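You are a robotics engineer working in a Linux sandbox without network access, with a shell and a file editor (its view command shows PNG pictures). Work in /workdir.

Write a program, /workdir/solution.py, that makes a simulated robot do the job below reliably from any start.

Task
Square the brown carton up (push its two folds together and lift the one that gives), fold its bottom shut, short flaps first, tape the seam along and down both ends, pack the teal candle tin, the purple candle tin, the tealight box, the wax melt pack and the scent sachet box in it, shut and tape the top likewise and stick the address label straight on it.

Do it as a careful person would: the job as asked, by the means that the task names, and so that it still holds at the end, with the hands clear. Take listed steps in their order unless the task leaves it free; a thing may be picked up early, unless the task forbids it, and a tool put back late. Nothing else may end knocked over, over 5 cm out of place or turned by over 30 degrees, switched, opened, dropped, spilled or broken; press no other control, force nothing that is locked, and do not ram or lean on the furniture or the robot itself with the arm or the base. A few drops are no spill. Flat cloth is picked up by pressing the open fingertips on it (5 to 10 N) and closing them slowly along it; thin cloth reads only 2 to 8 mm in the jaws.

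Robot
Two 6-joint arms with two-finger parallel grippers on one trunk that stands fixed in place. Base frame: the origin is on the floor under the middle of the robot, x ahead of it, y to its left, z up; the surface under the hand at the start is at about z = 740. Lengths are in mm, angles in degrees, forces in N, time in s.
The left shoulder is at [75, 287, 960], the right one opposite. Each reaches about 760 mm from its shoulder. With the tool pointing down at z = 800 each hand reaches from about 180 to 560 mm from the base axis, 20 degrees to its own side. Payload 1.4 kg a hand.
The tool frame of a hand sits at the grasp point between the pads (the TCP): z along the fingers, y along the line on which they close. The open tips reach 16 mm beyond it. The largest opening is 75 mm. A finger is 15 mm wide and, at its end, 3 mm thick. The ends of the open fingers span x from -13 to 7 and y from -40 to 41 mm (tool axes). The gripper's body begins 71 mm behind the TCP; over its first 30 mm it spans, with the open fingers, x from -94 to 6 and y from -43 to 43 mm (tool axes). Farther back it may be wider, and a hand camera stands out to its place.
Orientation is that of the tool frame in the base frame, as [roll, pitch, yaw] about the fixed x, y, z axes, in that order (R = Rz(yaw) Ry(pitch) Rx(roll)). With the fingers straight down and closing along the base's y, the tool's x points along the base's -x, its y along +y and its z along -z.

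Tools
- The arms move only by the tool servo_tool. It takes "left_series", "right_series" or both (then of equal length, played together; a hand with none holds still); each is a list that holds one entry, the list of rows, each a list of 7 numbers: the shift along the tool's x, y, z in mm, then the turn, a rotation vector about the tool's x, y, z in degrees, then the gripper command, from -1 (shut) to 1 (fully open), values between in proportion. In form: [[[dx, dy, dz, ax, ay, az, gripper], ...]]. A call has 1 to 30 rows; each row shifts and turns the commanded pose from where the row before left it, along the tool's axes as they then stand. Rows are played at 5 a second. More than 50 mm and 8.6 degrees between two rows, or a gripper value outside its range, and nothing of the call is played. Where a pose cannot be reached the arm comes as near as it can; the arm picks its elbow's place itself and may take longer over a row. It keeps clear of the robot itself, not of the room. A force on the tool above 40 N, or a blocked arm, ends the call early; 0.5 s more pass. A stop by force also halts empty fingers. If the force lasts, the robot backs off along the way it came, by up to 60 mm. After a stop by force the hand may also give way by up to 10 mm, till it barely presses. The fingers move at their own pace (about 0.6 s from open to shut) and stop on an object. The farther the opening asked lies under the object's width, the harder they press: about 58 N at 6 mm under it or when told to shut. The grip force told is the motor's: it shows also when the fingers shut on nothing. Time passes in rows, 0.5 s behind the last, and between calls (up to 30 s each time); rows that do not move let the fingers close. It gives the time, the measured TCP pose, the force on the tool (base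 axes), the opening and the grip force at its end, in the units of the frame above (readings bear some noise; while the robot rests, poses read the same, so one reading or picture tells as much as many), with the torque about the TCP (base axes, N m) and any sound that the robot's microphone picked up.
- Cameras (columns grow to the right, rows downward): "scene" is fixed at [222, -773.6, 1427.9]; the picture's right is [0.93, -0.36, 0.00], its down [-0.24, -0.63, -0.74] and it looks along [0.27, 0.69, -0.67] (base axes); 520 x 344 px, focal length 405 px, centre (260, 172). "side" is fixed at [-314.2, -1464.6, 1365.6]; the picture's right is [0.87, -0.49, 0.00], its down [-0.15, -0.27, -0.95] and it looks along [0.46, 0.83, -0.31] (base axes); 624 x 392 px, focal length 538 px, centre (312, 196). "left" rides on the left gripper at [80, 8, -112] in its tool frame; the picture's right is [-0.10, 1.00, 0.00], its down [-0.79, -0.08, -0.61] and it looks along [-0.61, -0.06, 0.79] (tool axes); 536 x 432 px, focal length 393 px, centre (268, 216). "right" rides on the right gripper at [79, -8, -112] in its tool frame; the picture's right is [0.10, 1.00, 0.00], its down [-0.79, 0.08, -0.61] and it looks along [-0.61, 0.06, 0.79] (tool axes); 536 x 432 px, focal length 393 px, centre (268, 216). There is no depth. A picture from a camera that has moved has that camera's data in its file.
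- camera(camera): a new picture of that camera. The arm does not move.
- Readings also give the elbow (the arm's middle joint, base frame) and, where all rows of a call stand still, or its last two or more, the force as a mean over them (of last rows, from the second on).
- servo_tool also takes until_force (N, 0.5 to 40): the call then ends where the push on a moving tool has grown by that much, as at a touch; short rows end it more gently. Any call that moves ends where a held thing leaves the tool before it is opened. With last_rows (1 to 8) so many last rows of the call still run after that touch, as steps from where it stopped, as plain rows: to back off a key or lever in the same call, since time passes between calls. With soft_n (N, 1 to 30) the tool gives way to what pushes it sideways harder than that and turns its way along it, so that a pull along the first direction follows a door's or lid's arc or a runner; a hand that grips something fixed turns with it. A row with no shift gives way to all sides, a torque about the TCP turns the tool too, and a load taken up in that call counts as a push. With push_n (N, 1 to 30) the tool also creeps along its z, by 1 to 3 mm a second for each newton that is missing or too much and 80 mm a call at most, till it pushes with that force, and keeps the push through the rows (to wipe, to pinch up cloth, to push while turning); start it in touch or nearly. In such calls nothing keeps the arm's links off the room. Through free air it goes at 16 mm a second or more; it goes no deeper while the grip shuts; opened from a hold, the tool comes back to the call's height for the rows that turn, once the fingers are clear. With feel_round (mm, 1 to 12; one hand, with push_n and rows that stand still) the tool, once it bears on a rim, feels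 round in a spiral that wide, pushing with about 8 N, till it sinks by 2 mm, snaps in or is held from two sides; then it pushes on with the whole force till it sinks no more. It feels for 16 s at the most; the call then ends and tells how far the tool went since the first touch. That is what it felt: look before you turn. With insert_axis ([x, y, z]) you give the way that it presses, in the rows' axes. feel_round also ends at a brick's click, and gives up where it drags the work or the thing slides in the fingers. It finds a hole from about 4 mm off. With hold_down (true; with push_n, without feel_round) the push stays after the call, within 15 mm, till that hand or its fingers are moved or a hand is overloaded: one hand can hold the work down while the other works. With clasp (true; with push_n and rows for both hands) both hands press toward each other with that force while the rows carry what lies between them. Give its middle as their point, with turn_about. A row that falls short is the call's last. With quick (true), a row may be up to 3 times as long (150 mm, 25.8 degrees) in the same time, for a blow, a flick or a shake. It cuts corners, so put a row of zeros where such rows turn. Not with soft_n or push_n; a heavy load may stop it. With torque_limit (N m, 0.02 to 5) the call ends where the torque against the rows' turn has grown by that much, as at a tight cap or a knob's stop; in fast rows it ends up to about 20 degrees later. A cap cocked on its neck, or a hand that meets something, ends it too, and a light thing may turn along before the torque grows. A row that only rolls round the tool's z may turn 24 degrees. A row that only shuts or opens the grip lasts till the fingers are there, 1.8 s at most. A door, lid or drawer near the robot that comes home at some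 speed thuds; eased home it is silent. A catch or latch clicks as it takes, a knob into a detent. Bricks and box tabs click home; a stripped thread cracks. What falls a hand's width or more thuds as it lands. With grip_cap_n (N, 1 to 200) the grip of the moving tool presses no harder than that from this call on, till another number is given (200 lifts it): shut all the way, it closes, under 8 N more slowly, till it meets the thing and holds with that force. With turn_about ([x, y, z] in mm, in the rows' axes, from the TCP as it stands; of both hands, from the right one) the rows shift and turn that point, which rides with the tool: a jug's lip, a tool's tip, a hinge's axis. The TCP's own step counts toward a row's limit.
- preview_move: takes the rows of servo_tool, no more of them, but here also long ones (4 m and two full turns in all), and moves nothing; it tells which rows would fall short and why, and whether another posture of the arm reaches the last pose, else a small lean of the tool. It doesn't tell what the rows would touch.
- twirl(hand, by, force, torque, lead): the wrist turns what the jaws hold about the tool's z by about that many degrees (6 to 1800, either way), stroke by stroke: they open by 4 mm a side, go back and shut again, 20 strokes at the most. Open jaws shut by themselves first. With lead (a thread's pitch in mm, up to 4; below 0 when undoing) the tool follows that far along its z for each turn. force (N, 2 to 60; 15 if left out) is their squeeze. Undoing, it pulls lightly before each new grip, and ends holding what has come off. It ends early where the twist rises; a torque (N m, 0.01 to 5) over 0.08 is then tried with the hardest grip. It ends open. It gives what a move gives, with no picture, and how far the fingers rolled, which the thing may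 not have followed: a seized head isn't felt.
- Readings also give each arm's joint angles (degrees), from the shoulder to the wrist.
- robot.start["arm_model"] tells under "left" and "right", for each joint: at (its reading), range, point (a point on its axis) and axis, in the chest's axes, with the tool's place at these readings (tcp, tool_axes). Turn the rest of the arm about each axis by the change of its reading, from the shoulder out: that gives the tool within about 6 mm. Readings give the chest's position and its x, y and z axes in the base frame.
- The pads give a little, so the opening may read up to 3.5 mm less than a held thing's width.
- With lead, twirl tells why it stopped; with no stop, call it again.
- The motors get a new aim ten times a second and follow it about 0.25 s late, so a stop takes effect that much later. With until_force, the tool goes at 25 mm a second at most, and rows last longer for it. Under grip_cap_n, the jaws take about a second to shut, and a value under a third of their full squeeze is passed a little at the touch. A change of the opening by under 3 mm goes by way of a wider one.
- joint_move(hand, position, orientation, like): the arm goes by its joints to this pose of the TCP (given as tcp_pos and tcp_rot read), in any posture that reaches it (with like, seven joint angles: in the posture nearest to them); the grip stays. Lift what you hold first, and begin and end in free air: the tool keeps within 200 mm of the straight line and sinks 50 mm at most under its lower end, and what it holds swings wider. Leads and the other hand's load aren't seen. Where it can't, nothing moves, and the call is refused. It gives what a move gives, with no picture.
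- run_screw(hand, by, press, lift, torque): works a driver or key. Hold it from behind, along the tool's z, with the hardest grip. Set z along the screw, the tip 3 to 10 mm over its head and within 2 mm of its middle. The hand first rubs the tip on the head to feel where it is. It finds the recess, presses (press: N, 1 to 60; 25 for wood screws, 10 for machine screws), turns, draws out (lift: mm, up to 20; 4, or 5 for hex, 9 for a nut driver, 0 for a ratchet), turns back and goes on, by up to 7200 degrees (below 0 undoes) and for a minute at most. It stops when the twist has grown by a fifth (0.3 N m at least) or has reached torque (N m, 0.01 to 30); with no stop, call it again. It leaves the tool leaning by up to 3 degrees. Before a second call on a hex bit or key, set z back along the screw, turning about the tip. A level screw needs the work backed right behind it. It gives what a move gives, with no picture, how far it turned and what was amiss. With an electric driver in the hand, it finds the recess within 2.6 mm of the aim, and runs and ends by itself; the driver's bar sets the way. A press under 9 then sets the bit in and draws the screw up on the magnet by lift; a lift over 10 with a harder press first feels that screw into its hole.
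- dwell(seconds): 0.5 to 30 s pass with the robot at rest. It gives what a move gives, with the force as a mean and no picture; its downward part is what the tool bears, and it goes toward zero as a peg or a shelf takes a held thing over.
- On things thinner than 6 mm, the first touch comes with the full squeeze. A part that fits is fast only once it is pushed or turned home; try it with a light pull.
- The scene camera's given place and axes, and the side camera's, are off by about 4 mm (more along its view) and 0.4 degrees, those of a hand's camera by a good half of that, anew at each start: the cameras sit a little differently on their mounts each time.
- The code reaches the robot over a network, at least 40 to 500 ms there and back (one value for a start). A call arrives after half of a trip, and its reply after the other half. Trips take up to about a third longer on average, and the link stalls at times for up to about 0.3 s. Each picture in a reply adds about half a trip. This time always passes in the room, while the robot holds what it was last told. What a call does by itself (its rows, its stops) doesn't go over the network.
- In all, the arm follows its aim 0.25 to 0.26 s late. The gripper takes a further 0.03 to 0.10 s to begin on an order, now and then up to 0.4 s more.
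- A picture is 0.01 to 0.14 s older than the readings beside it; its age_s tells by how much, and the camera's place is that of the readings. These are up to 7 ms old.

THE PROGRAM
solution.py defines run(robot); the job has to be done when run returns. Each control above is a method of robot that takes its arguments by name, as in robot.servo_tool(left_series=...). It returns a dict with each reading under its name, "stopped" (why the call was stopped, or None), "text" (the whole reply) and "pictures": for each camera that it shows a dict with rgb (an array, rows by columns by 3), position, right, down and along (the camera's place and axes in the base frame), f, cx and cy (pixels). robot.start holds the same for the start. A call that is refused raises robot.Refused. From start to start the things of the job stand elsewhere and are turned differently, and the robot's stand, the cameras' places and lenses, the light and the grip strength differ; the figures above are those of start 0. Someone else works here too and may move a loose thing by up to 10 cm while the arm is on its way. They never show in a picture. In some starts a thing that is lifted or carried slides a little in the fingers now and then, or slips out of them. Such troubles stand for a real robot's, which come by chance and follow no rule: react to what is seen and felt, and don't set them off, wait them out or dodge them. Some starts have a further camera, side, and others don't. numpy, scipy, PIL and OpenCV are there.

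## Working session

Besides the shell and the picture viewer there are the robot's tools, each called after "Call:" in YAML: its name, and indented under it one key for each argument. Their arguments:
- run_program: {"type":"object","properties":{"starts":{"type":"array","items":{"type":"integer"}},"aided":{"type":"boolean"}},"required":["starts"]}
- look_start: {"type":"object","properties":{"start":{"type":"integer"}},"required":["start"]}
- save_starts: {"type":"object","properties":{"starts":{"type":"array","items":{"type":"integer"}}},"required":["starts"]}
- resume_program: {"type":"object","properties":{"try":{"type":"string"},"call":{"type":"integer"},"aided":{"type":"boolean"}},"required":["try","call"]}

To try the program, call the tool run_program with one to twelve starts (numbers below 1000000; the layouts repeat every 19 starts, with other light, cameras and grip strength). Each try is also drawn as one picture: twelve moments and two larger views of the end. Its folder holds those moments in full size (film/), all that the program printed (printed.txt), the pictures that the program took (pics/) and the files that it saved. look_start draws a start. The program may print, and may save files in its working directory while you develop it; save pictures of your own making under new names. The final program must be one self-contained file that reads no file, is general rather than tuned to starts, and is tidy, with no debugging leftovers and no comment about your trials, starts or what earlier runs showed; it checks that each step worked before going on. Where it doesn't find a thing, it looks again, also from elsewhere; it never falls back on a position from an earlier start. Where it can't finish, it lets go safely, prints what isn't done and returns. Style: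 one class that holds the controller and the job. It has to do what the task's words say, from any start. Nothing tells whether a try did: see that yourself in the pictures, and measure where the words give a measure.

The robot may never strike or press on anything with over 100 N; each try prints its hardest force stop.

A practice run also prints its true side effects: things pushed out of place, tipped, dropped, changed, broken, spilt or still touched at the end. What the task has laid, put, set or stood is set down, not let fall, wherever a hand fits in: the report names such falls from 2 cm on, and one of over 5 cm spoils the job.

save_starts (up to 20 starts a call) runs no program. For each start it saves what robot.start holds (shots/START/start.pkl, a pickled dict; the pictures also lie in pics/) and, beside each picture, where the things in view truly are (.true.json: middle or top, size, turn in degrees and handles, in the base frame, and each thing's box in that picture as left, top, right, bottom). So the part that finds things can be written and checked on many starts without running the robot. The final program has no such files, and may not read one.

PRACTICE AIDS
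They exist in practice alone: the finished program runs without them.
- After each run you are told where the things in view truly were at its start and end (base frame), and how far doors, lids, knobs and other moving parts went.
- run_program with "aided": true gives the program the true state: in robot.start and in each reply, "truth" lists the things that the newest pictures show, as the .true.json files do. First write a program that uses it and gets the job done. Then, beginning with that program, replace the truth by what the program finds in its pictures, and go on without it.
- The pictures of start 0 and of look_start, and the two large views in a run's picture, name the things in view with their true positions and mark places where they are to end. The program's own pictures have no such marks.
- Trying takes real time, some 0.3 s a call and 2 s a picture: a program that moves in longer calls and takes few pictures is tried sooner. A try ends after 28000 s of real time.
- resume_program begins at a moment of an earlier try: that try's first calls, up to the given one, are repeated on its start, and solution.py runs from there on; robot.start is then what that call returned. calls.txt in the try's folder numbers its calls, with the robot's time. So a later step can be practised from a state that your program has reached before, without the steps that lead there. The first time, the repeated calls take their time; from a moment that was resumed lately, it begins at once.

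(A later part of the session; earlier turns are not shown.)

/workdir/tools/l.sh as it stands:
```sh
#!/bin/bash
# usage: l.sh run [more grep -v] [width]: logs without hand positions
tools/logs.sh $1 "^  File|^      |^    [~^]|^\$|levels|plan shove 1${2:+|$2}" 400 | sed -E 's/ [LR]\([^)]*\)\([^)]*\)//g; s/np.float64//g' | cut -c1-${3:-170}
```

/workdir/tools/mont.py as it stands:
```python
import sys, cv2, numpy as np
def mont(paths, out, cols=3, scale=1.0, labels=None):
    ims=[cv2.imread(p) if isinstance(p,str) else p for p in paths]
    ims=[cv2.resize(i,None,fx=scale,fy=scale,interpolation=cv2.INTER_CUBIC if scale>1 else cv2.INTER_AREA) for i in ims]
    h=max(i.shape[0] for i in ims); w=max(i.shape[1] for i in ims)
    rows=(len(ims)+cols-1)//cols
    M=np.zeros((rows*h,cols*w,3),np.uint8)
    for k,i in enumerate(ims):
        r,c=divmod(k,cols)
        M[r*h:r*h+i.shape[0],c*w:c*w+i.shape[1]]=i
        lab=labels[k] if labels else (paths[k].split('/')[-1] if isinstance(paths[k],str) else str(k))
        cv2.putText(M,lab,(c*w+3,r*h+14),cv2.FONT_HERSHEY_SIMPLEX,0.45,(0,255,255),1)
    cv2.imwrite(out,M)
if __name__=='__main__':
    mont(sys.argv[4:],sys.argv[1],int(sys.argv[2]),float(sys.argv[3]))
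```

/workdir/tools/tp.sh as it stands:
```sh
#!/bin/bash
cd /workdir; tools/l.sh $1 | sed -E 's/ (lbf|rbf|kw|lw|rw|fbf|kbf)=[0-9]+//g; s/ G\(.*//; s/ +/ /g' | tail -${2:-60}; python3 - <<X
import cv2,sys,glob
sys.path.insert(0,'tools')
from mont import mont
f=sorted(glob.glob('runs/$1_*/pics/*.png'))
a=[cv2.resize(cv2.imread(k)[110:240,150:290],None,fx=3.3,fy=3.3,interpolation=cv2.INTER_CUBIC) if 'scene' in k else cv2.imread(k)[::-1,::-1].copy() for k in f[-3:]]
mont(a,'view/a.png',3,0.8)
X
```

```bash
cd /workdir && tools/tp.sh 070; wc -l src/*.py; cat solution.py
```

```text
== 070_start17
242 plan hold_flaps 1.00 [ 40. -60.] 0.0s
246 spot carton (438 -125 -60) moved (-7 1 4) 0.95 0.98 err (-6 5 2)
252 seam -0.5 -0.3 0.12 0.005 C(374 -164 866)y-62t90
252 down C(374 -164 866)y-62t90
252 plan take_gun 1.00 [-42. 180. -15.] 0.1s
254 spot tape gun (405 -604 33) moved (-9 -4 -1) 1.00 0.62 err (9 16 1)
258 gun 21.6 C(374 -164 866)y-62t90
262 roller 4.5 35.7 C(374 -164 866)y-62t90
266 roller -0.5 38.4 C(374 -164 866)y-62t90
268 roll [125. -68. 0. -1.] [117. -3. -69.] [ 1.9 1.2 -3.2] C(374 -164 866)y-62t90
269 roll [120. -68. 0. -2.5] [115. -2. -69.] [ 2.3 1.1 -1.7] C(373 -164 866)y-62t90
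270 roll [111.9 -68. 0. -5.5] [110. 1. -68.] [ 8.3 1.5 -3.1] C(374 -163 867)y-62t90
271 roll [111.9 -44. 0. -5.5] [109. 0. -46.] [ 5.6 0.3 -5.2] rip C(373 -162 867)y-62t90
272 roll [111.9 -21. 0. -5.5] [108. -0. -23.] [ 4.5 0.1 -6.1] rip C(372 -162 867)y-62t90
273 roll [114.9 -21. 0. -2.3] [111. 0. -19.] [ 2.4 1.9 -3. ] C(373 -162 867)y-62t90
274 roll [114.9 -10. 0. -2.3] [111. -0. -11.] [ 1.9 -0.9 -6.8] C(373 -162 867)y-62t90
275 roll [114.9 -6. 0. -2.3] [111. -0. -7.] [ 1.3 -1.6 -5.4] C(373 -162 867)y-62t90
276 roll [114.9 -2. 0. -2.3] [111. -0. -3.] [ 1.3 -0.8 -6.5] C(373 -162 867)y-62t90
277 roll [114.9 2. 0. -2.3] [108. 1. 3.] [ 2.2 0.5 -6.1] C(373 -163 867)y-62t90
278 roll [114.9 6. 0. -2.3] [106. -0. 7.] [ 0.1 -1.3 -4.8] C(373 -163 867)y-62t90
279 roll [114.9 10. 0. -2.3] [99. -1. 11.] [ 0.3 0.1 -5.2] C(374 -163 867)y-62t90
280 roll [98.6 11.3 3. 0. 6. ] [93. -4. 8.] [1. 1.5 2.8] rip C(374 -164 866)y-62t90
281 roll [45. 8. 12. 0. 6.5] [48. 1. 7.] [ 1. -1.7 -0.7] rip C(374 -164 866)y-62t90
281 plan hold_aside 0.50 [-85. -21. 31. -55.] 1.1s
285 roll [25. 6.9 23.5 0. 6.5] [28. 1. 6.] [ 1.2 -1.2 3.2] rip C(374 -163 866)y-62t90
286 roll [ 0. 6.4 35. 0. 6.5] [3. 0. 6.] [-0.1 -0.3 2.1] rip, rip C(374 -163 866)y-62t90
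287 roll [-22.5 6.2 46.5 0. 6.5] [-18. 0. 7.] [ 1. -0.3 4.1] rip C(374 -163 866)y-62t90
288 roll [-45. 6.6 58. 0. 6.5] [-41. 1. 7.] [ 2.6 -2.9 -0.5] rip, rip C(374 -163 866)y-62t90
289 roll [-65. 6.9 63. 0. 6.5] [-61. 2. 7.] [ 2.5 -1.7 1.5] rip C(374 -163 866)y-62t90
290 roll [-85. 7.4 68. 0. 6.5] [-81. 2. 8.] [ 1.1 -0.4 3.5] rip C(374 -163 866)y-62t90
291 roll [-91. 7.8 68. 0. 6.5] [-88. 3. 8.] [ 1.8 -1.6 0.3] C(374 -163 866)y-62t90
292 roll [-95. 7.8 68. 0. 6.5] [-94. 3. 8.] [ 2.4 -2.1 1. ] rip C(374 -163 866)y-62t90
293 roll [-99. 7.8 68. 0. 6.5] [-98. 2. 8.] [ 3.3 -2.1 0.3] C(374 -163 866)y-62t90
294 roll [-103. 7.8 68. 0. 6.5] [-102. 1. 8.] [ 3.4 -1.2 2.7] C(374 -163 866)y-62t90
295 roll [-107. 7.8 68. 0. 6.5] [-106. 1. 8.] [ 3.1 -2. 1. ] C(374 -163 866)y-62t90
296 roll [-111. 7.8 68. 0. 6.5] [-122. 5. -6.] [ 1. -1.3 -3.4] C(374 -163 866)y-62t90
297 roll [-115. 7.8 68. 0. 6.5] [-133. 5. -14.] [ 2.7 -1.4 -4.3] C(374 -163 866)y-62t90
298 roll [-132.6 -14.4 68. 5.5] [-119. -13. -3.] [-1.1 -1. -3.5] C(374 -163 866)y-62t90
299 roll [-118.6 -35.3 68. 6.3] [-112. -7. -25.] [-6.6 -2.7 -1.4] rip C(382 -168 866)y-59t90
300 roll [-112. -56.3 68. 6.3] [-110. -0. -49.] [-7.8 -0.9 -1.8] rip C(387 -170 866)y-57t90
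301 roll [-109.5 -77.2 68. 6.3] [-110. 2. -71.] [-8.6 -0.9 -1.9] C(387 -170 866)y-57t90
302 roll [-109.8 -77.2 56. 7.1] [-108. 2. -70.] [-9.6 1.6 -4.4] C(388 -171 866)y-57t90
303 roll [-109.8 -77.2 50. 7.1] [-108. 2. -69.] [-10.6 1.1 -4.4] C(388 -171 866)y-57t90
304 roll [-109.8 -77.2 44. 7.1] [-108. 1. -68.] [-9.9 2.1 -1.4] C(388 -171 866)y-57t90
 sound 305 snap
305 roll [-109.8 -77.2 38. 7.1] [-106. 1. -66.] [-10.1 1. -1.3] snap C(392 -174 866)y-55t90
307 taped C(392 -174 866)y-55t90
##### taped call 316 t 617.1
  313 src/a_head.py
  256 src/a_sight.py
  290 src/b_motion.py
  211 src/c_survey.py
  104 src/d_goods.py
  304 src/e_square.py
  272 src/f_carton.py
 1750 total
import sys; sys.path.insert(0,'/workdir')
from aid import *
@main
def run(robot):
    p=resume(robot,'062_start17/ready')
    p.tape()
    p.park('right'); p.save('taped'); p.cam('scene')
    p.peek('left',p.on_carton(-107,0,-20),300,(0,45,0)); p.park('left'); p.peek('right',p.on_carton(107,0,-20),300,(50,40,0))
```

```bash
cd /workdir && cat src/a_head.py src/b_motion.py
```

```text
"""Squares a flat carton, shuts and tapes its bottom, packs it, shuts and tapes its top and labels it.

Lengths are in mm, angles in degrees and forces in N, in the robot's base frame.
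A pose is a pair (position, rotation matrix).
"""
from types import SimpleNamespace

import cv2
import numpy as np
from scipy import ndimage
from scipy.optimize import least_squares, minimize
from scipy.spatial.transform import Rotation

HANDS = ('left', 'right')
SIDE = {'left': 1, 'right': -1}
OTHER = {'left': 'right', 'right': 'left'}
TABLE = 740.0
UP = np.array([0.0, 0.0, 1.0])

# The arms
JOINT_LOW = np.array([-148, -88, 14, -88, 2, -118.0])
JOINT_HIGH = np.array([173, 118, 160, 88, 178, 118.0])
STIFFNESS = np.array([340, 370, 350, 17, 13, 10.0])      # N m / rad
LEVER = np.array([7, 7, 6, 4, 3, 2.0])                   # about how far a degree moves the hand
ARM_GAP = 12.0                                           # the arms let each other come no nearer
BODY = [((35, 0, 835), (125, 435, 25)), ((-50, 0, 1300), (30, 30, 450)),     # boxes: centre and half size
        ((60, 300, 900), (45, 45, 50)), ((60, -300, 900), (45, 45, 50))]
ARM_SPREAD = [0.4, 0.8, 1.0, 2, 2, 3, 0.6, 0.6, 1.5, 2, 2, 2]     # how far joints and tool are apt to be off
SCENE_SPREAD = [0.4, 0.4, 0.4, 4, 4, 8]
FLANGE = np.array([[0, 0, 1.0], [0, 1, 0], [-1, 0, 0]])
DOWN = np.diag([-1.0, 1, -1])
TIP = 16.0                                               # fingertips beyond the TCP
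OPEN = 75.0
CAMERA = np.array([80.0, 0, -112])                       # a hand's camera, in tool axes
SIGHT = np.array([-0.47, 0, 0.88])                       # and the line of sight that is freest of the fingers

# Balls that fill a hand, in tool axes: x, y, z, radius. A finger's y counts from its pad.
FINGER = np.array([[-3, 1, 11, 5], [-5, 2, 0, 6], [-6, 3, -14, 7], [-21, 2, -14, 6],
                   [-6, 6, -30, 9], [-27, 5, -30, 9], [-45, 4, -37, 6], [-7, 12, -53, 13],
                   [-33, 12, -53, 13], [-60, 11, -55, 11], [-85, 10, -60, 10.0]])
PALM = np.array([[x, y, -80, 12] for x in (-83, -57, -31, -6) for y in (-33, 0, 33)]
                + [[-44, 0, z, 30] for z in (-110, -140, -170)]
                + [[x, 0, -123, 7] for x in (10, 35, 60)] + [[92, 0, -120, 19.0]])
BEHIND = 42                                              # the last balls of a hull, behind the fingers' ends

# How the left and the right hand may stand when their fingertips push: yaw, pitch and roll
STANCES = [(-110, -20, 90), (-25, 10, 60), (-60, -15, 50), (-90, 0, 110), (-25, 10, 60), (-50, 15, 60)]

# The carton: half its length and width between the creases, a wall's height and a flap's length
HALF_LONG, HALF_WIDE, WALL, FLAP, CARD = 106.8, 76.7, 101.0, 76.0, 3.0
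FLAT_LONG = 362.0
# Its forms: the span across it, the height of its walls and how far the long flaps on top of them are folded
TUBE, UPENDED, LYING, UPRIGHT = (253, 153, 90), (153, 177, 0), (180, 153, 90), (153, 104, 0)

# The tape gun, in its own axes (x from handle to nose, z off its side plate)
ROLLER = np.array([138, -52, 0.0])
GUN_GRIP = np.array([-42.0, -17, 0])
GUN_CENTRE = np.array([15.0, -5, 0])
GUN_HEIGHT = 29.0                                        # of its axes, when it lies on the table
GUN_WEIGHT = 3.5
GUN_BALLS = np.array([[*spot, z, 22.0] for z in (-8, 8) for spot in
                      ((73, 8), (54, 41), (16, 41), (-3, 8), (16, -25), (54, -25), (100, -25), (138, -45))]
                     + [[x, -17, 0, 18] for x in (-45, -75, -105, -140)])
# The way of its roller once the tape holds the flaps: along the seam, over the creases, and the gun's lean
TAPING = np.array([(50, 14, 12), (0, 14, 35), (-45, 14, 58), (-85, 14, 68), (-125, 0, 68), (-120, -75, 68),
                   (-120, -75, 30)])

# Hue, saturation and brightness, where the table is grey with a brightness of 1
COLOURS = {'teal': ((160, 190), (0.28, 1), (0.15, 9)), 'purple': ((260, 325), (0.17, 1), (0.12, 9)),
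           'yellow': ((35, 56), (0.42, 1), (0.25, 9)), 'pink': ((-18, 15), (0.14, 0.5), (0.45, 9)),
           'green': ((95, 152), (0.12, 0.6), (0.3, 9)), 'red': ((-10, 14), (0.36, 1), (0.2, 9)),
           'brown': ((21, 37), (0.26, 1), (0.2, 9)), 'tape': ((18, 35), (0.56, 1), (0.2, 9)),
           'white': ((0, 360), (0, 0.2), (1.2, 9)), 'black': ((0, 360), (0, 0.35), (0, 0.62))}


class Failed(Exception):
    """A step could not be done."""


class Slipped(Exception):
    """What a hand should hold is not in it."""


def turn(axis, angle):
    """Rotation matrices about the x (0), y (1) or z (2) axis."""
    angle = np.radians(np.asarray(angle, float))
    i, j = (axis + 1) % 3, (axis + 2) % 3
    matrix = np.zeros(angle.shape + (3, 3))
    matrix[..., axis, axis] = 1
    matrix[..., i, i] = matrix[..., j, j] = np.cos(angle)
    matrix[..., j, i] = np.sin(angle)
    matrix[..., i, j] = -np.sin(angle)
    return matrix


def rx(angle):
    return turn(0, angle)


def ry(angle):
    return turn(1, angle)


def rz(angle):
    return turn(2, angle)


def vec(*values):
    return np.array(values, float)


def sin(angle):
    return np.sin(np.radians(angle))


def cos(angle):
    return np.cos(np.radians(angle))


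def wrap(angle, period=360.0):
    return (angle + period / 2) % period - period / 2


def capped(vector, length):
    return vector * length / max(length, np.linalg.norm(vector))


def points(x, y, z):
    return np.stack(np.broadcast_arrays(x, y, z), -1).astype(float)


def within(place, x, y, z):
    """Points on or over the table, given in the axes of a place: x, y and yaw."""
    return points(place[0] + x * cos(place[2]) - y * sin(place[2]),
                  place[1] + x * sin(place[2]) + y * cos(place[2]), TABLE + z)


def area(xs, ys, z):
    """The x, y and z of points that fill a rectangle."""
    x, y = np.meshgrid(*[np.linspace(*ends, int(np.ptp(ends) / 30) + 2) for ends in (xs, ys)])
    return np.array([x.ravel(), y.ravel(), np.full(x.size, z)])


def filled(rows, count):
    """Rows of numbers with count steps from each to the next."""
    rows = np.array(rows, float)
    stops = np.linspace(0, len(rows) - 1, (len(rows) - 1) * count + 1)
    return np.array([np.interp(stops, np.arange(len(rows)), column) for column in rows.T]).T


def grid(liked, ranges):
    """A liked place, followed by places that fill the ranges of x, y and yaw."""
    places = np.array(np.meshgrid(*[np.linspace(*ends, 9) for ends in ranges])).reshape(3, -1).T
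    return np.vstack([np.clip(liked, *np.transpose(ranges)), places])


def heading(vector):
    return np.degrees(np.arctan2(vector[..., 1], vector[..., 0]))


def tool(yaw, pitch=0.0, roll=0.0):
    """The tool pointing down; pitch leans the fingers toward the heading yaw, roll to its left."""
    return rz(yaw) @ ry(-np.asarray(pitch, float)) @ rx(roll) @ DOWN


def at_tip(point, rot):
    """The pose that has its fingertips at this point."""
    return point - TIP * rot[..., 2], rot


def shifted(pose, offset):
    return pose[0] + offset, pose[1]


def spelled(make, numbers):
    """For each hand, the list of poses that a maker of paths gives for these numbers."""
    return {hand: list(zip(pos[0], np.broadcast_to(rot[0], pos[0].shape + (3,))))
            for hand, (pos, rot) in make(*numbers[:, None, None]).items()}


def blend(start, end, share):
    step = Rotation.from_matrix(start[1].T @ end[1]).as_rotvec()
    return start[0] + (end[0] - start[0]) * share, start[1] @ Rotation.from_rotvec(step * share).as_matrix()


def apart(first, second):
    """The distance and the angle between two poses."""
    return (np.linalg.norm(first[0] - second[0]),
            np.degrees(Rotation.from_matrix(first[1].T @ second[1]).magnitude()))


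def forward(hand, joints):
    """The tool's pose, and the places of shoulder, elbow, the two wrist joints and the wrist's motor."""
    joints = np.asarray(joints, float)
    side = SIDE[hand]
    rot = rz(-side * joints[..., 0])
    shoulder = vec(60, 300 * side, 960) + rot @ vec(20, 0, 0)
    rot = rot @ ry(joints[..., 1])
    elbow = shoulder + rot @ vec(0, 0, 264)
    rot = rot @ ry(joints[..., 2] - 90)
    wrist = elbow + rot @ vec(245, 0, 60)
    rot = rot @ ry(joints[..., 3])
    knuckle = wrist + rot @ vec(74, 0, 0)
    motor = knuckle + rot @ vec(0, 0, 60)
    rot = rot @ rz(side * (joints[..., 4] - 90)) @ rx(-side * joints[..., 5])
    return (knuckle + rot @ vec(166.3, 0, -44), rot @ FLANGE), (shoulder, elbow, wrist, knuckle, motor)


def inverse(hand, pose):
    """The joint angles of a pose or of many; nan where the arm is too short."""
    pos, rot = pose
    side = SIDE[hand]
    knuckle = pos - 166.3 * rot[..., 2] - 44 * rot[..., 0] - vec(60, 300 * side, 960)
    swing = heading(knuckle)
    rest = rz(-swing) @ rot @ FLANGE.T
    yaw = np.degrees(np.arcsin(np.clip(rest[..., 1, 0], -1, 1)))
    pitch = wrap(np.degrees(np.arctan2(-rest[..., 2, 0], rest[..., 0, 0])) - 90) + 90
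    rest = np.swapaxes(ry(pitch) @ rz(yaw), -1, -2) @ rest
    roll = np.degrees(np.arctan2(rest[..., 2, 1], rest[..., 1, 1]))
    out = np.hypot(knuckle[..., 0], knuckle[..., 1]) - 20 - 74 * cos(pitch)
    rise = knuckle[..., 2] + 74 * sin(pitch)
    forearm = np.hypot(245, 60)
    with np.errstate(invalid='ignore'):
        bend = np.arccos((out ** 2 + rise ** 2 - 264 ** 2 - forearm ** 2) / (2 * 264 * forearm))
    lift = np.degrees(np.arctan2(out, rise) - np.arctan2(forearm * np.sin(bend), 264 + forearm * np.cos(bend)))
    elbow = np.degrees(bend + np.arctan2(60, 245))
    return np.stack([-side * swing, lift, elbow, pitch - lift - elbow + 90, 90 + side * yaw, -side * roll], -1)


def slack(joints):
    """How far the nearest joint is from its end; a nearly stretched elbow counts by the reach that is left."""
    reach = 250 * (1 - cos((joints[..., 2] - JOINT_LOW[2]) / 2)) - 2
    return np.nan_to_num(np.minimum(np.minimum(joints - JOINT_LOW, JOINT_HIGH - joints).min(-1), reach), nan=-99.0)


def stretch(hand, pose):
    """About how far a pose has the wrist from the shoulder."""
    return np.linalg.norm(pose[0] - pose[1] @ vec(44, 0, 230) - vec(60, 300 * SIDE[hand], 960), axis=-1)


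def levers(hand, joints, point):
    """How far a point that rides with the tool moves with each joint, in m / rad."""
    (pos, rot), _ = forward(hand, joints + np.degrees(1e-4) * np.eye(7, 6))
    moved = pos + rot @ (rot[6].T @ (point - pos[6]))
    return (moved[:6] - point) / 0.1


def loaded(hand, pose, *loads):
    """The aim at which the soft arm rests at this pose while it exerts the (point, force) loads."""
    joints = inverse(hand, pose)
    if slack(joints) < -20:
        return pose
    torque = sum(levers(hand, joints, point) @ force for point, force in loads)
    return forward(hand, np.clip(joints + np.degrees(torque / STIFFNESS), JOINT_LOW + 1, JOINT_HIGH - 1))[0]


def tip_of(pose):
    return pose[0] + TIP * pose[1][..., 2]


def pushing(hand, pose, force):
    """The aim for pushing with the fingertips."""
    return loaded(hand, pose, (tip_of(pose), force))


def hull(hand, joints, width=0.0, held=None):
    """Centres and radii of the balls that fill an arm, its hand and what that holds."""
    (pos, rot), (shoulder, elbow, wrist, knuckle, motor) = forward(hand, joints)
    finger = FINGER + vec(0, width / 2, 0, 0)
    fingers = np.stack([finger, finger * vec(1, -1, 1, 1)], 1).reshape(-1, 4)
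    balls = np.vstack(([] if held is None else [held]) + [fingers, PALM])
    centres = pos[..., None, :] + balls[:, :3] @ np.swapaxes(rot, -1, -2)
    links = [motor, (knuckle + wrist) / 2] + [wrist + (elbow - wrist) * k / 5 for k in range(6)]
    links += [(elbow + shoulder) / 2]
    return (np.float32(np.concatenate([centres, np.stack(links, -2)], -2)),
            np.float32(np.concatenate([balls[:, 3], [34, 36] + [38] * 7])))


def block(centre, rot, half):
    """A box that the hands keep clear of; centre and rot may differ from moment to moment."""
    return np.float32(centre)[..., None, :], np.float32(rot), np.float32(half)


def clearance(centres, radii, blocks):
    """The least distance between balls and boxes."""
    least = np.full(centres.shape[:-2], 999.0)
    for centre, rot, half in blocks:
        x, y, z = np.moveaxis(np.abs((centres - centre) @ rot) - half, -1, 0)
        distance = np.sqrt(np.maximum(x, 0) ** 2 + np.maximum(y, 0) ** 2 + np.maximum(z, 0) ** 2)
        distance += np.minimum(np.maximum(np.maximum(x, y), z), 0)
        least = np.minimum(least, (distance - radii).min(-1))
    return least


def spacing(first, second):
    """The least distance between two hulls."""
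    (a, ra), (b, rb) = first, second
    square = (a ** 2).sum(-1)[..., None] + (b ** 2).sum(-1)[..., None, :] - 2 * a @ np.swapaxes(b, -1, -2)
    return (np.sqrt(np.maximum(square, 0)) - ra[:, None] - rb).min((-1, -2))


def standing_blocks(place, top, short=0.0, long=0.0):
    """The walls of a standing carton and its upper flaps, which are folded in by these angles."""
    blocks = []
    for side, out, half, angle, drop in ((0, HALF_LONG, HALF_WIDE, short, 4), (90, HALF_WIDE, HALF_LONG, long, 0)):
        for outward, folded in zip(rz([place[2] + side + 180, place[2] + side]),
                                   angle if isinstance(angle, tuple) else (angle, angle)):
            foot = within(place, 0, 0, 0) + out * outward[:, 0]
            height = top - drop
            flap = outward @ ry(-np.asarray(folded))
            blocks += [block(foot + UP * height / 2, outward, (2, half, height / 2)),
                       block(foot + UP * height + flap[..., 2] * FLAP / 2, flap, (2, half, FLAP / 2))]
    return blocks


def gun_rotation(trail, lean):
    """The gun nose down, its nose leaning by this much toward the heading that it leaves the tape at."""
    return rz(trail) @ rx(90) @ rz(np.asarray(lean, float) - 90)


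class Packer:
    """The controller and the job."""

    def __init__(self, robot):
        self.robot = robot
        self.state = robot.start
        self.error = {'left': np.zeros(12), 'right': np.zeros(12), 'scene': np.zeros(6)}
        self.command = {hand: self.reading(hand) for hand in HANDS}
        self.aim = dict(self.command)
        self.sag = {hand: np.zeros(3) for hand in HANDS}
        self.weight = dict.fromkeys(HANDS)
        self.grip = {hand: OPEN if self.width(hand) > OPEN - 5 else 0.0 for hand in HANDS}
        self.held = dict.fromkeys(HANDS)
        self.holding = set()
        self.empty = dict.fromkeys(HANDS, 5.0)
        self.grey = {}
        self.places = {}
        self.shapes = dict(SHAPES)
        self.random = np.random.default_rng(1)
        self.blocks = {'table': [block((500, 0, TABLE - 50), np.eye(3), (700, 1200, 50))],
                       'robot': [block(centre, np.eye(3), half) for centre, half in BODY]}

    # Readings

    def reading(self, hand):
        rot = Rotation.from_euler('xyz', self.state[hand + '_tcp_rot'], degrees=True).as_matrix()
        return vec(*self.state[hand + '_tcp_pos']), rot

    def pose(self, hand):
        return true_pose(hand, self.reading(hand), self.error[hand])

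    def lag(self, hand):
        return tip_of(self.aim[hand]) - self.tip(hand)

    def tip(self, hand):
        return tip_of(self.pose(hand))

    def width(self, hand):
        return self.state[hand + '_grip_width']

    def joints(self, hand):
        return inverse(hand, self.pose(hand))

    def told(self, hand, joints):
        """What an arm's joints read in a posture; the robot keeps to its limits by these."""
        error = self.error[hand]
        return inverse(hand, corrected(forward(hand, joints)[0], -error[6:])) - error[:6]

    def slack(self, hand, joints):
        """How far the nearest joint is from its end, or the hand's camera from its own upper arm."""
        (pos, rot), (shoulder, elbow, *_) = forward(hand, np.nan_to_num(joints))
        gaps = [np.linalg.norm(pos + rot @ CAMERA - shoulder - share * (elbow - shoulder), axis=-1)
                for share in (0, 0.25, 0.5)]
        return np.minimum(slack(self.told(hand, joints)), (np.min(gaps, 0) - 70) / 3)

    def force(self, hand):
        return vec(*self.state.get(hand + '_mean force', self.state[hand + '_wrist_force']))

    def effort(self, hand):
        """The push of the fingertips, told from how far they stay behind their aim."""
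        lever = levers(hand, self.joints(hand), self.tip(hand))
        give = 1000 * lever.T @ (lever / STIFFNESS[:, None])
        return np.linalg.solve(give, self.lag(hand))

    # Motion

    def order(self, hand, aim):
        """What to tell a soft arm so that it comes to rest at its aim."""
        if self.weight[hand] is not None:
            aim = loaded(hand, aim, (aim[0] + aim[1] @ self.weight[hand], GUN_WEIGHT * UP))
        return read_pose(hand, (aim[0] + self.sag[hand], aim[1]), self.error[hand])

    def play(self, paths, step=40.0, rest=0, **options):
        """Moves the hands together through their lists of aims. Returns why they stopped short, or None."""
        dense = {hand: [self.command[hand]] for hand in paths}
        for goals in zip(*paths.values()):
            goals = [self.order(hand, goal) for hand, goal in zip(paths, goals)]
            gaps = np.array([apart(dense[hand][-1], goal) for hand, goal in zip(paths, goals)])
            count = max(1, int(np.ceil((gaps / (step, min(8.0, step / 3))).max())))
            for hand, goal in zip(paths, goals):
                start = dense[hand][-1]
                dense[hand] += [blend(start, goal, (k + 1) / count) for k in range(count)]
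        self.aim.update({hand: path[-1] for hand, path in paths.items()})
        rows = {}
        for hand, poses in dense.items():
            poses += poses[-1:] * rest
            rows[hand] = [[*(a[1].T @ (b[0] - a[0])).tolist(),
                           *Rotation.from_matrix(a[1].T @ b[1]).as_rotvec(degrees=True).tolist(),
                           float(2 * self.grip[hand] / OPEN - 1)] for a, b in zip(poses, poses[1:])]
        count = len(next(iter(rows.values())))
        for first in range(0, count, 30):
            self.state = self.robot.servo_tool(
                **{hand + '_series': [rows[hand][first:first + 30]] for hand in rows}, **options)
            self.command.update({hand: dense[hand][min(first + 30, count)] for hand in paths})
            short = [hand for hand in paths if any(key.startswith(hand + ' hand out') for key in self.state)]
            for hand in HANDS if self.state['stopped'] else short:
                self.command[hand] = self.reading(hand)
            if self.state['stopped'] or short:
                self.aim.update({hand: self.pose(hand) for hand in (HANDS if self.state['stopped'] else paths)})
            if any(self.held[hand] is not None and self.width(hand) < self.empty[hand] for hand in HANDS):
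                raise Slipped
            if self.state['stopped'] or short:
                return self.state['stopped'] or 'out of reach'
        return None

    def move(self, hand, *poses, **options):
        return self.play({hand: poses}, **options)

    def shift(self, hand, offset, **options):
        return self.move(hand, shifted(self.aim[hand], offset), **options)

    def follow(self, paths, limit, tries=3):
        """Leads fingertips along poses against what resists them, with up to this force. Returns their lag."""
        for goals in zip(*paths.values()):
            for _ in range(tries):
                self.play({hand: [pushing(hand, goal, capped(self.effort(hand), limit))]
                           for hand, goal in zip(paths, goals)}, step=10)
                lag = max(np.linalg.norm(tip_of(goal) - self.tip(hand)) for hand, goal in zip(paths, goals))
                if lag < 5:
                    break
        return lag

    def feel(self, steps, count, give):
        """Moves hands by their steps until their fingertips stay behind by give. Returns where they met something."""
        lags = {hand: [] for hand in steps}
        met = {}
        for _ in range(count):
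            moving = [hand for hand in steps if hand not in met]
            stopped = self.play({hand: [shifted(self.aim[hand], steps[hand])] for hand in moving})
            for hand in moving:
                way = steps[hand] / np.linalg.norm(steps[hand])
                lags[hand].append(self.lag(hand) @ way)
                behind = lags[hand][-1] - min(lags[hand])
                if stopped or behind > give:
                    met[hand] = self.tip(hand) - 0.45 * behind * way
                    self.sag[hand] += np.clip(min(lags[hand]), -3, 3) * way
                elif behind < 1.5:
                    self.sag[hand] += 0.7 * (self.lag(hand) - lags[hand][-1] * way)
            if len(met) == len(steps):
                return met
        return None

    def wait(self, seconds):
        self.state = self.robot.dwell(seconds=seconds)

    def set_grip(self, hand, width, **options):
        self.grip[hand] = width
        self.move(hand, self.aim[hand], **options)

    def obstacles(self, *ignored):
        return [item for name, items in self.blocks.items() if name not in ignored for item in items]

    def hull(self, hand, joints, width=None):
        return hull(hand, joints, self.grip[hand] if width is None else width, self.held[hand])

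    def gap(self, postures, width=None):
        """How much nearer the arms may come from these postures; an arm that has none stays as it is."""
        hulls = [self.hull(hand, self.told(hand, postures[hand]), width) if hand in postures
                 else self.hull(hand, self.told(hand, self.joints(hand))) for hand in HANDS]
        return np.nan_to_num(spacing(*hulls)) - ARM_GAP

    def room(self, hand, joints):
        """For each posture, how far the arm stays from things, from the other arm and from its joints' ends."""
        return np.fmin.reduce([clearance(*self.hull(hand, joints), self.obstacles()), 4 * self.slack(hand, joints),
                               self.gap({hand: joints})])

    def route(self, hand, start, goal):
        """Joint postures that lead from start to goal clear of everything."""
        def line(first, second):
            count = int(np.abs((second - first) * LEVER).sum() / 15) + 2
            return first + (second - first) * np.linspace(0, 1, count)[:, None]

        def free(first, second):
            path = line(first, second)
            needed = np.minimum.reduce([np.full(len(path), wanted)] + [
                have - 2 + 0.15 * np.abs((path - end) * LEVER).sum(-1) for end, have in ends])
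            return (self.room(hand, path) >= needed).all()

        ends = [(end, self.room(hand, end)) for end in (start, goal)]
        for wanted in (30.0, 15.0, 6.0):
            if free(start, goal):
                return line(start, goal)
            trees = [[[start]], [[goal]]]
            for attempt in range(250):
                grown, other = trees[attempt % 2], trees[1 - attempt % 2]
                branch = grown[self.random.integers(len(grown))]
                pos, rot = forward(hand, branch[-1])[0]
                node = inverse(hand, (pos + self.random.normal((0, 0, 50), 50), rot))
                if slack(node) < 3 or attempt % 3 == 2:
                    node = branch[-1] + self.random.normal(0, (15, 12, 12, 25, 25, 30))
                if not free(branch[-1], node):
                    continue
                grown.append(branch + [node])
                for twig in sorted(other, key=lambda twig: np.abs((twig[-1] - node) * LEVER).sum())[:2]:
                    if free(node, twig[-1]):
                        nodes = (branch + [node] + twig[::-1])[::1 if attempt % 2 == 0 else -1]
                        path = []
                        while len(nodes) > 1:
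                            far = next(k for k in range(len(nodes) - 1, 0, -1)
                                       if k == 1 or free(nodes[0], nodes[k]))
                            path.append(line(nodes[0], nodes[far]))
                            nodes = nodes[far:]
                        return np.vstack(path)
        raise Failed(f'the {hand} hand finds no free way')

    def travel(self, hand, goal, step=40.0):
        """Takes a hand through free air to a pose."""
        target = inverse(hand, goal)
        if self.slack(hand, target) < 0:
            raise Failed(f'the {hand} hand cannot reach where it has to go')
        for _ in range(3):
            start = inverse(hand, self.aim[hand])
            path = self.route(hand, start if slack(start) > 0 else self.joints(hand), target)
            poses = [self.aim[hand]]
            dense = list(zip(*forward(hand, path)[0]))
            for pose, following in zip(dense, dense[1:]):
                distance, angle = apart(poses[-1], following)
                if distance > step or angle > min(8.0, step / 3):
                    poses.append(pose)
            if not self.move(hand, *poses[1:], goal, step=step):
                self.sag[hand] = capped(self.sag[hand] + self.lag(hand), 10)
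                return
        raise Failed(f'the {hand} hand was stopped on its way')

    def rate(self, paths, solid, touched, width):
        """Marks for alternative paths, given for each hand as poses [alternative, moment].

        A mark of 1 means room enough; below 0 something is in the way. There are marks for the joints' ends,
        for the blocks and for the other arm. The fingers' ends may meet the touched blocks.
        """
        joints = {hand: inverse(hand, path) for hand, path in paths.items()}
        marks = [np.fmax(self.slack(hand, joints[hand]) / 12, -2 - stretch(hand, paths[hand]) / 200).min(-1)
                 for hand in paths]
        reach = np.min(marks, 0)
        able = reach > -1.5
        joints = {hand: angles[able] for hand, angles in joints.items()}
        rooms = [np.minimum(clearance(centres, radii, solid) / 15,
                            clearance(centres[..., -BEHIND:, :], radii[-BEHIND:], touched) / 10)
                 for centres, radii in (self.hull(hand, angles, width) for hand, angles in joints.items())]
        if len(self.holding | set(paths)) == 2:
            rooms.append(self.gap(joints, width) / 15)
        for room in rooms:
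            marks.append(reach.copy())
            marks[-1][able] = room.min(-1)
        return np.minimum(marks, 1)

    def plan(self, make, ranges, solid, touched=(), width=None):
        """Searches for the numbers with which make gives the paths that have the most room.

        Each range is (lowest, liked, highest). Returns the numbers and their lowest mark.
        """
        low, liked, high = np.array(ranges, float).T
        numbers = np.vstack([liked, self.random.triangular(low, liked, high, (400, len(low)))])
        elite, scores = np.zeros((0, len(low))), np.zeros((0, 2))
        for attempt in range(14):
            marks = self.rate(make(*numbers.T[..., None]), solid, touched, width)
            cost = (((numbers - liked) / (high - low)) ** 2).sum(-1)
            scores = np.vstack([scores, np.stack([marks.min(0) + 0.3 * marks.sum(0) - cost, marks.min(0)], -1)])
            order = np.argsort(-scores[:, 0])[:24]
            elite, scores = np.vstack([elite, numbers])[order], scores[order]
            if attempt >= 3 and scores[0, 1] > 0.9:
                break
            first, second, third = elite[self.random.integers(len(elite), size=(3, 90))]
            numbers = first + 0.5 * (second - third) + self.random.normal(0, 0.02, first.shape) * (high - low)
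            numbers = np.clip(numbers, low, high)
        return elite[0], scores[0, 1]

    def gather(self, poses, width=0.0):
        """Takes one hand or both through free air to their poses."""
        for hand in poses:
            self.grip[hand] = width
        for hand in set(HANDS) - set(poses) - self.holding:
            self.park(hand)
        for hand in sorted(poses, key=lambda hand: -self.room(hand, inverse(hand, poses[hand]))):
            self.travel(hand, poses[hand])

    def settle(self, hand, goal, **options):
        """Moves a hand to a pose in free air and makes up for what it stays short of it."""
        self.move(hand, goal, **options)
        for _ in range(2):
            if np.linalg.norm(self.lag(hand)) > 1.5:
                self.sag[hand] = capped(self.sag[hand] + self.lag(hand), 12)
                self.move(hand, goal)
```

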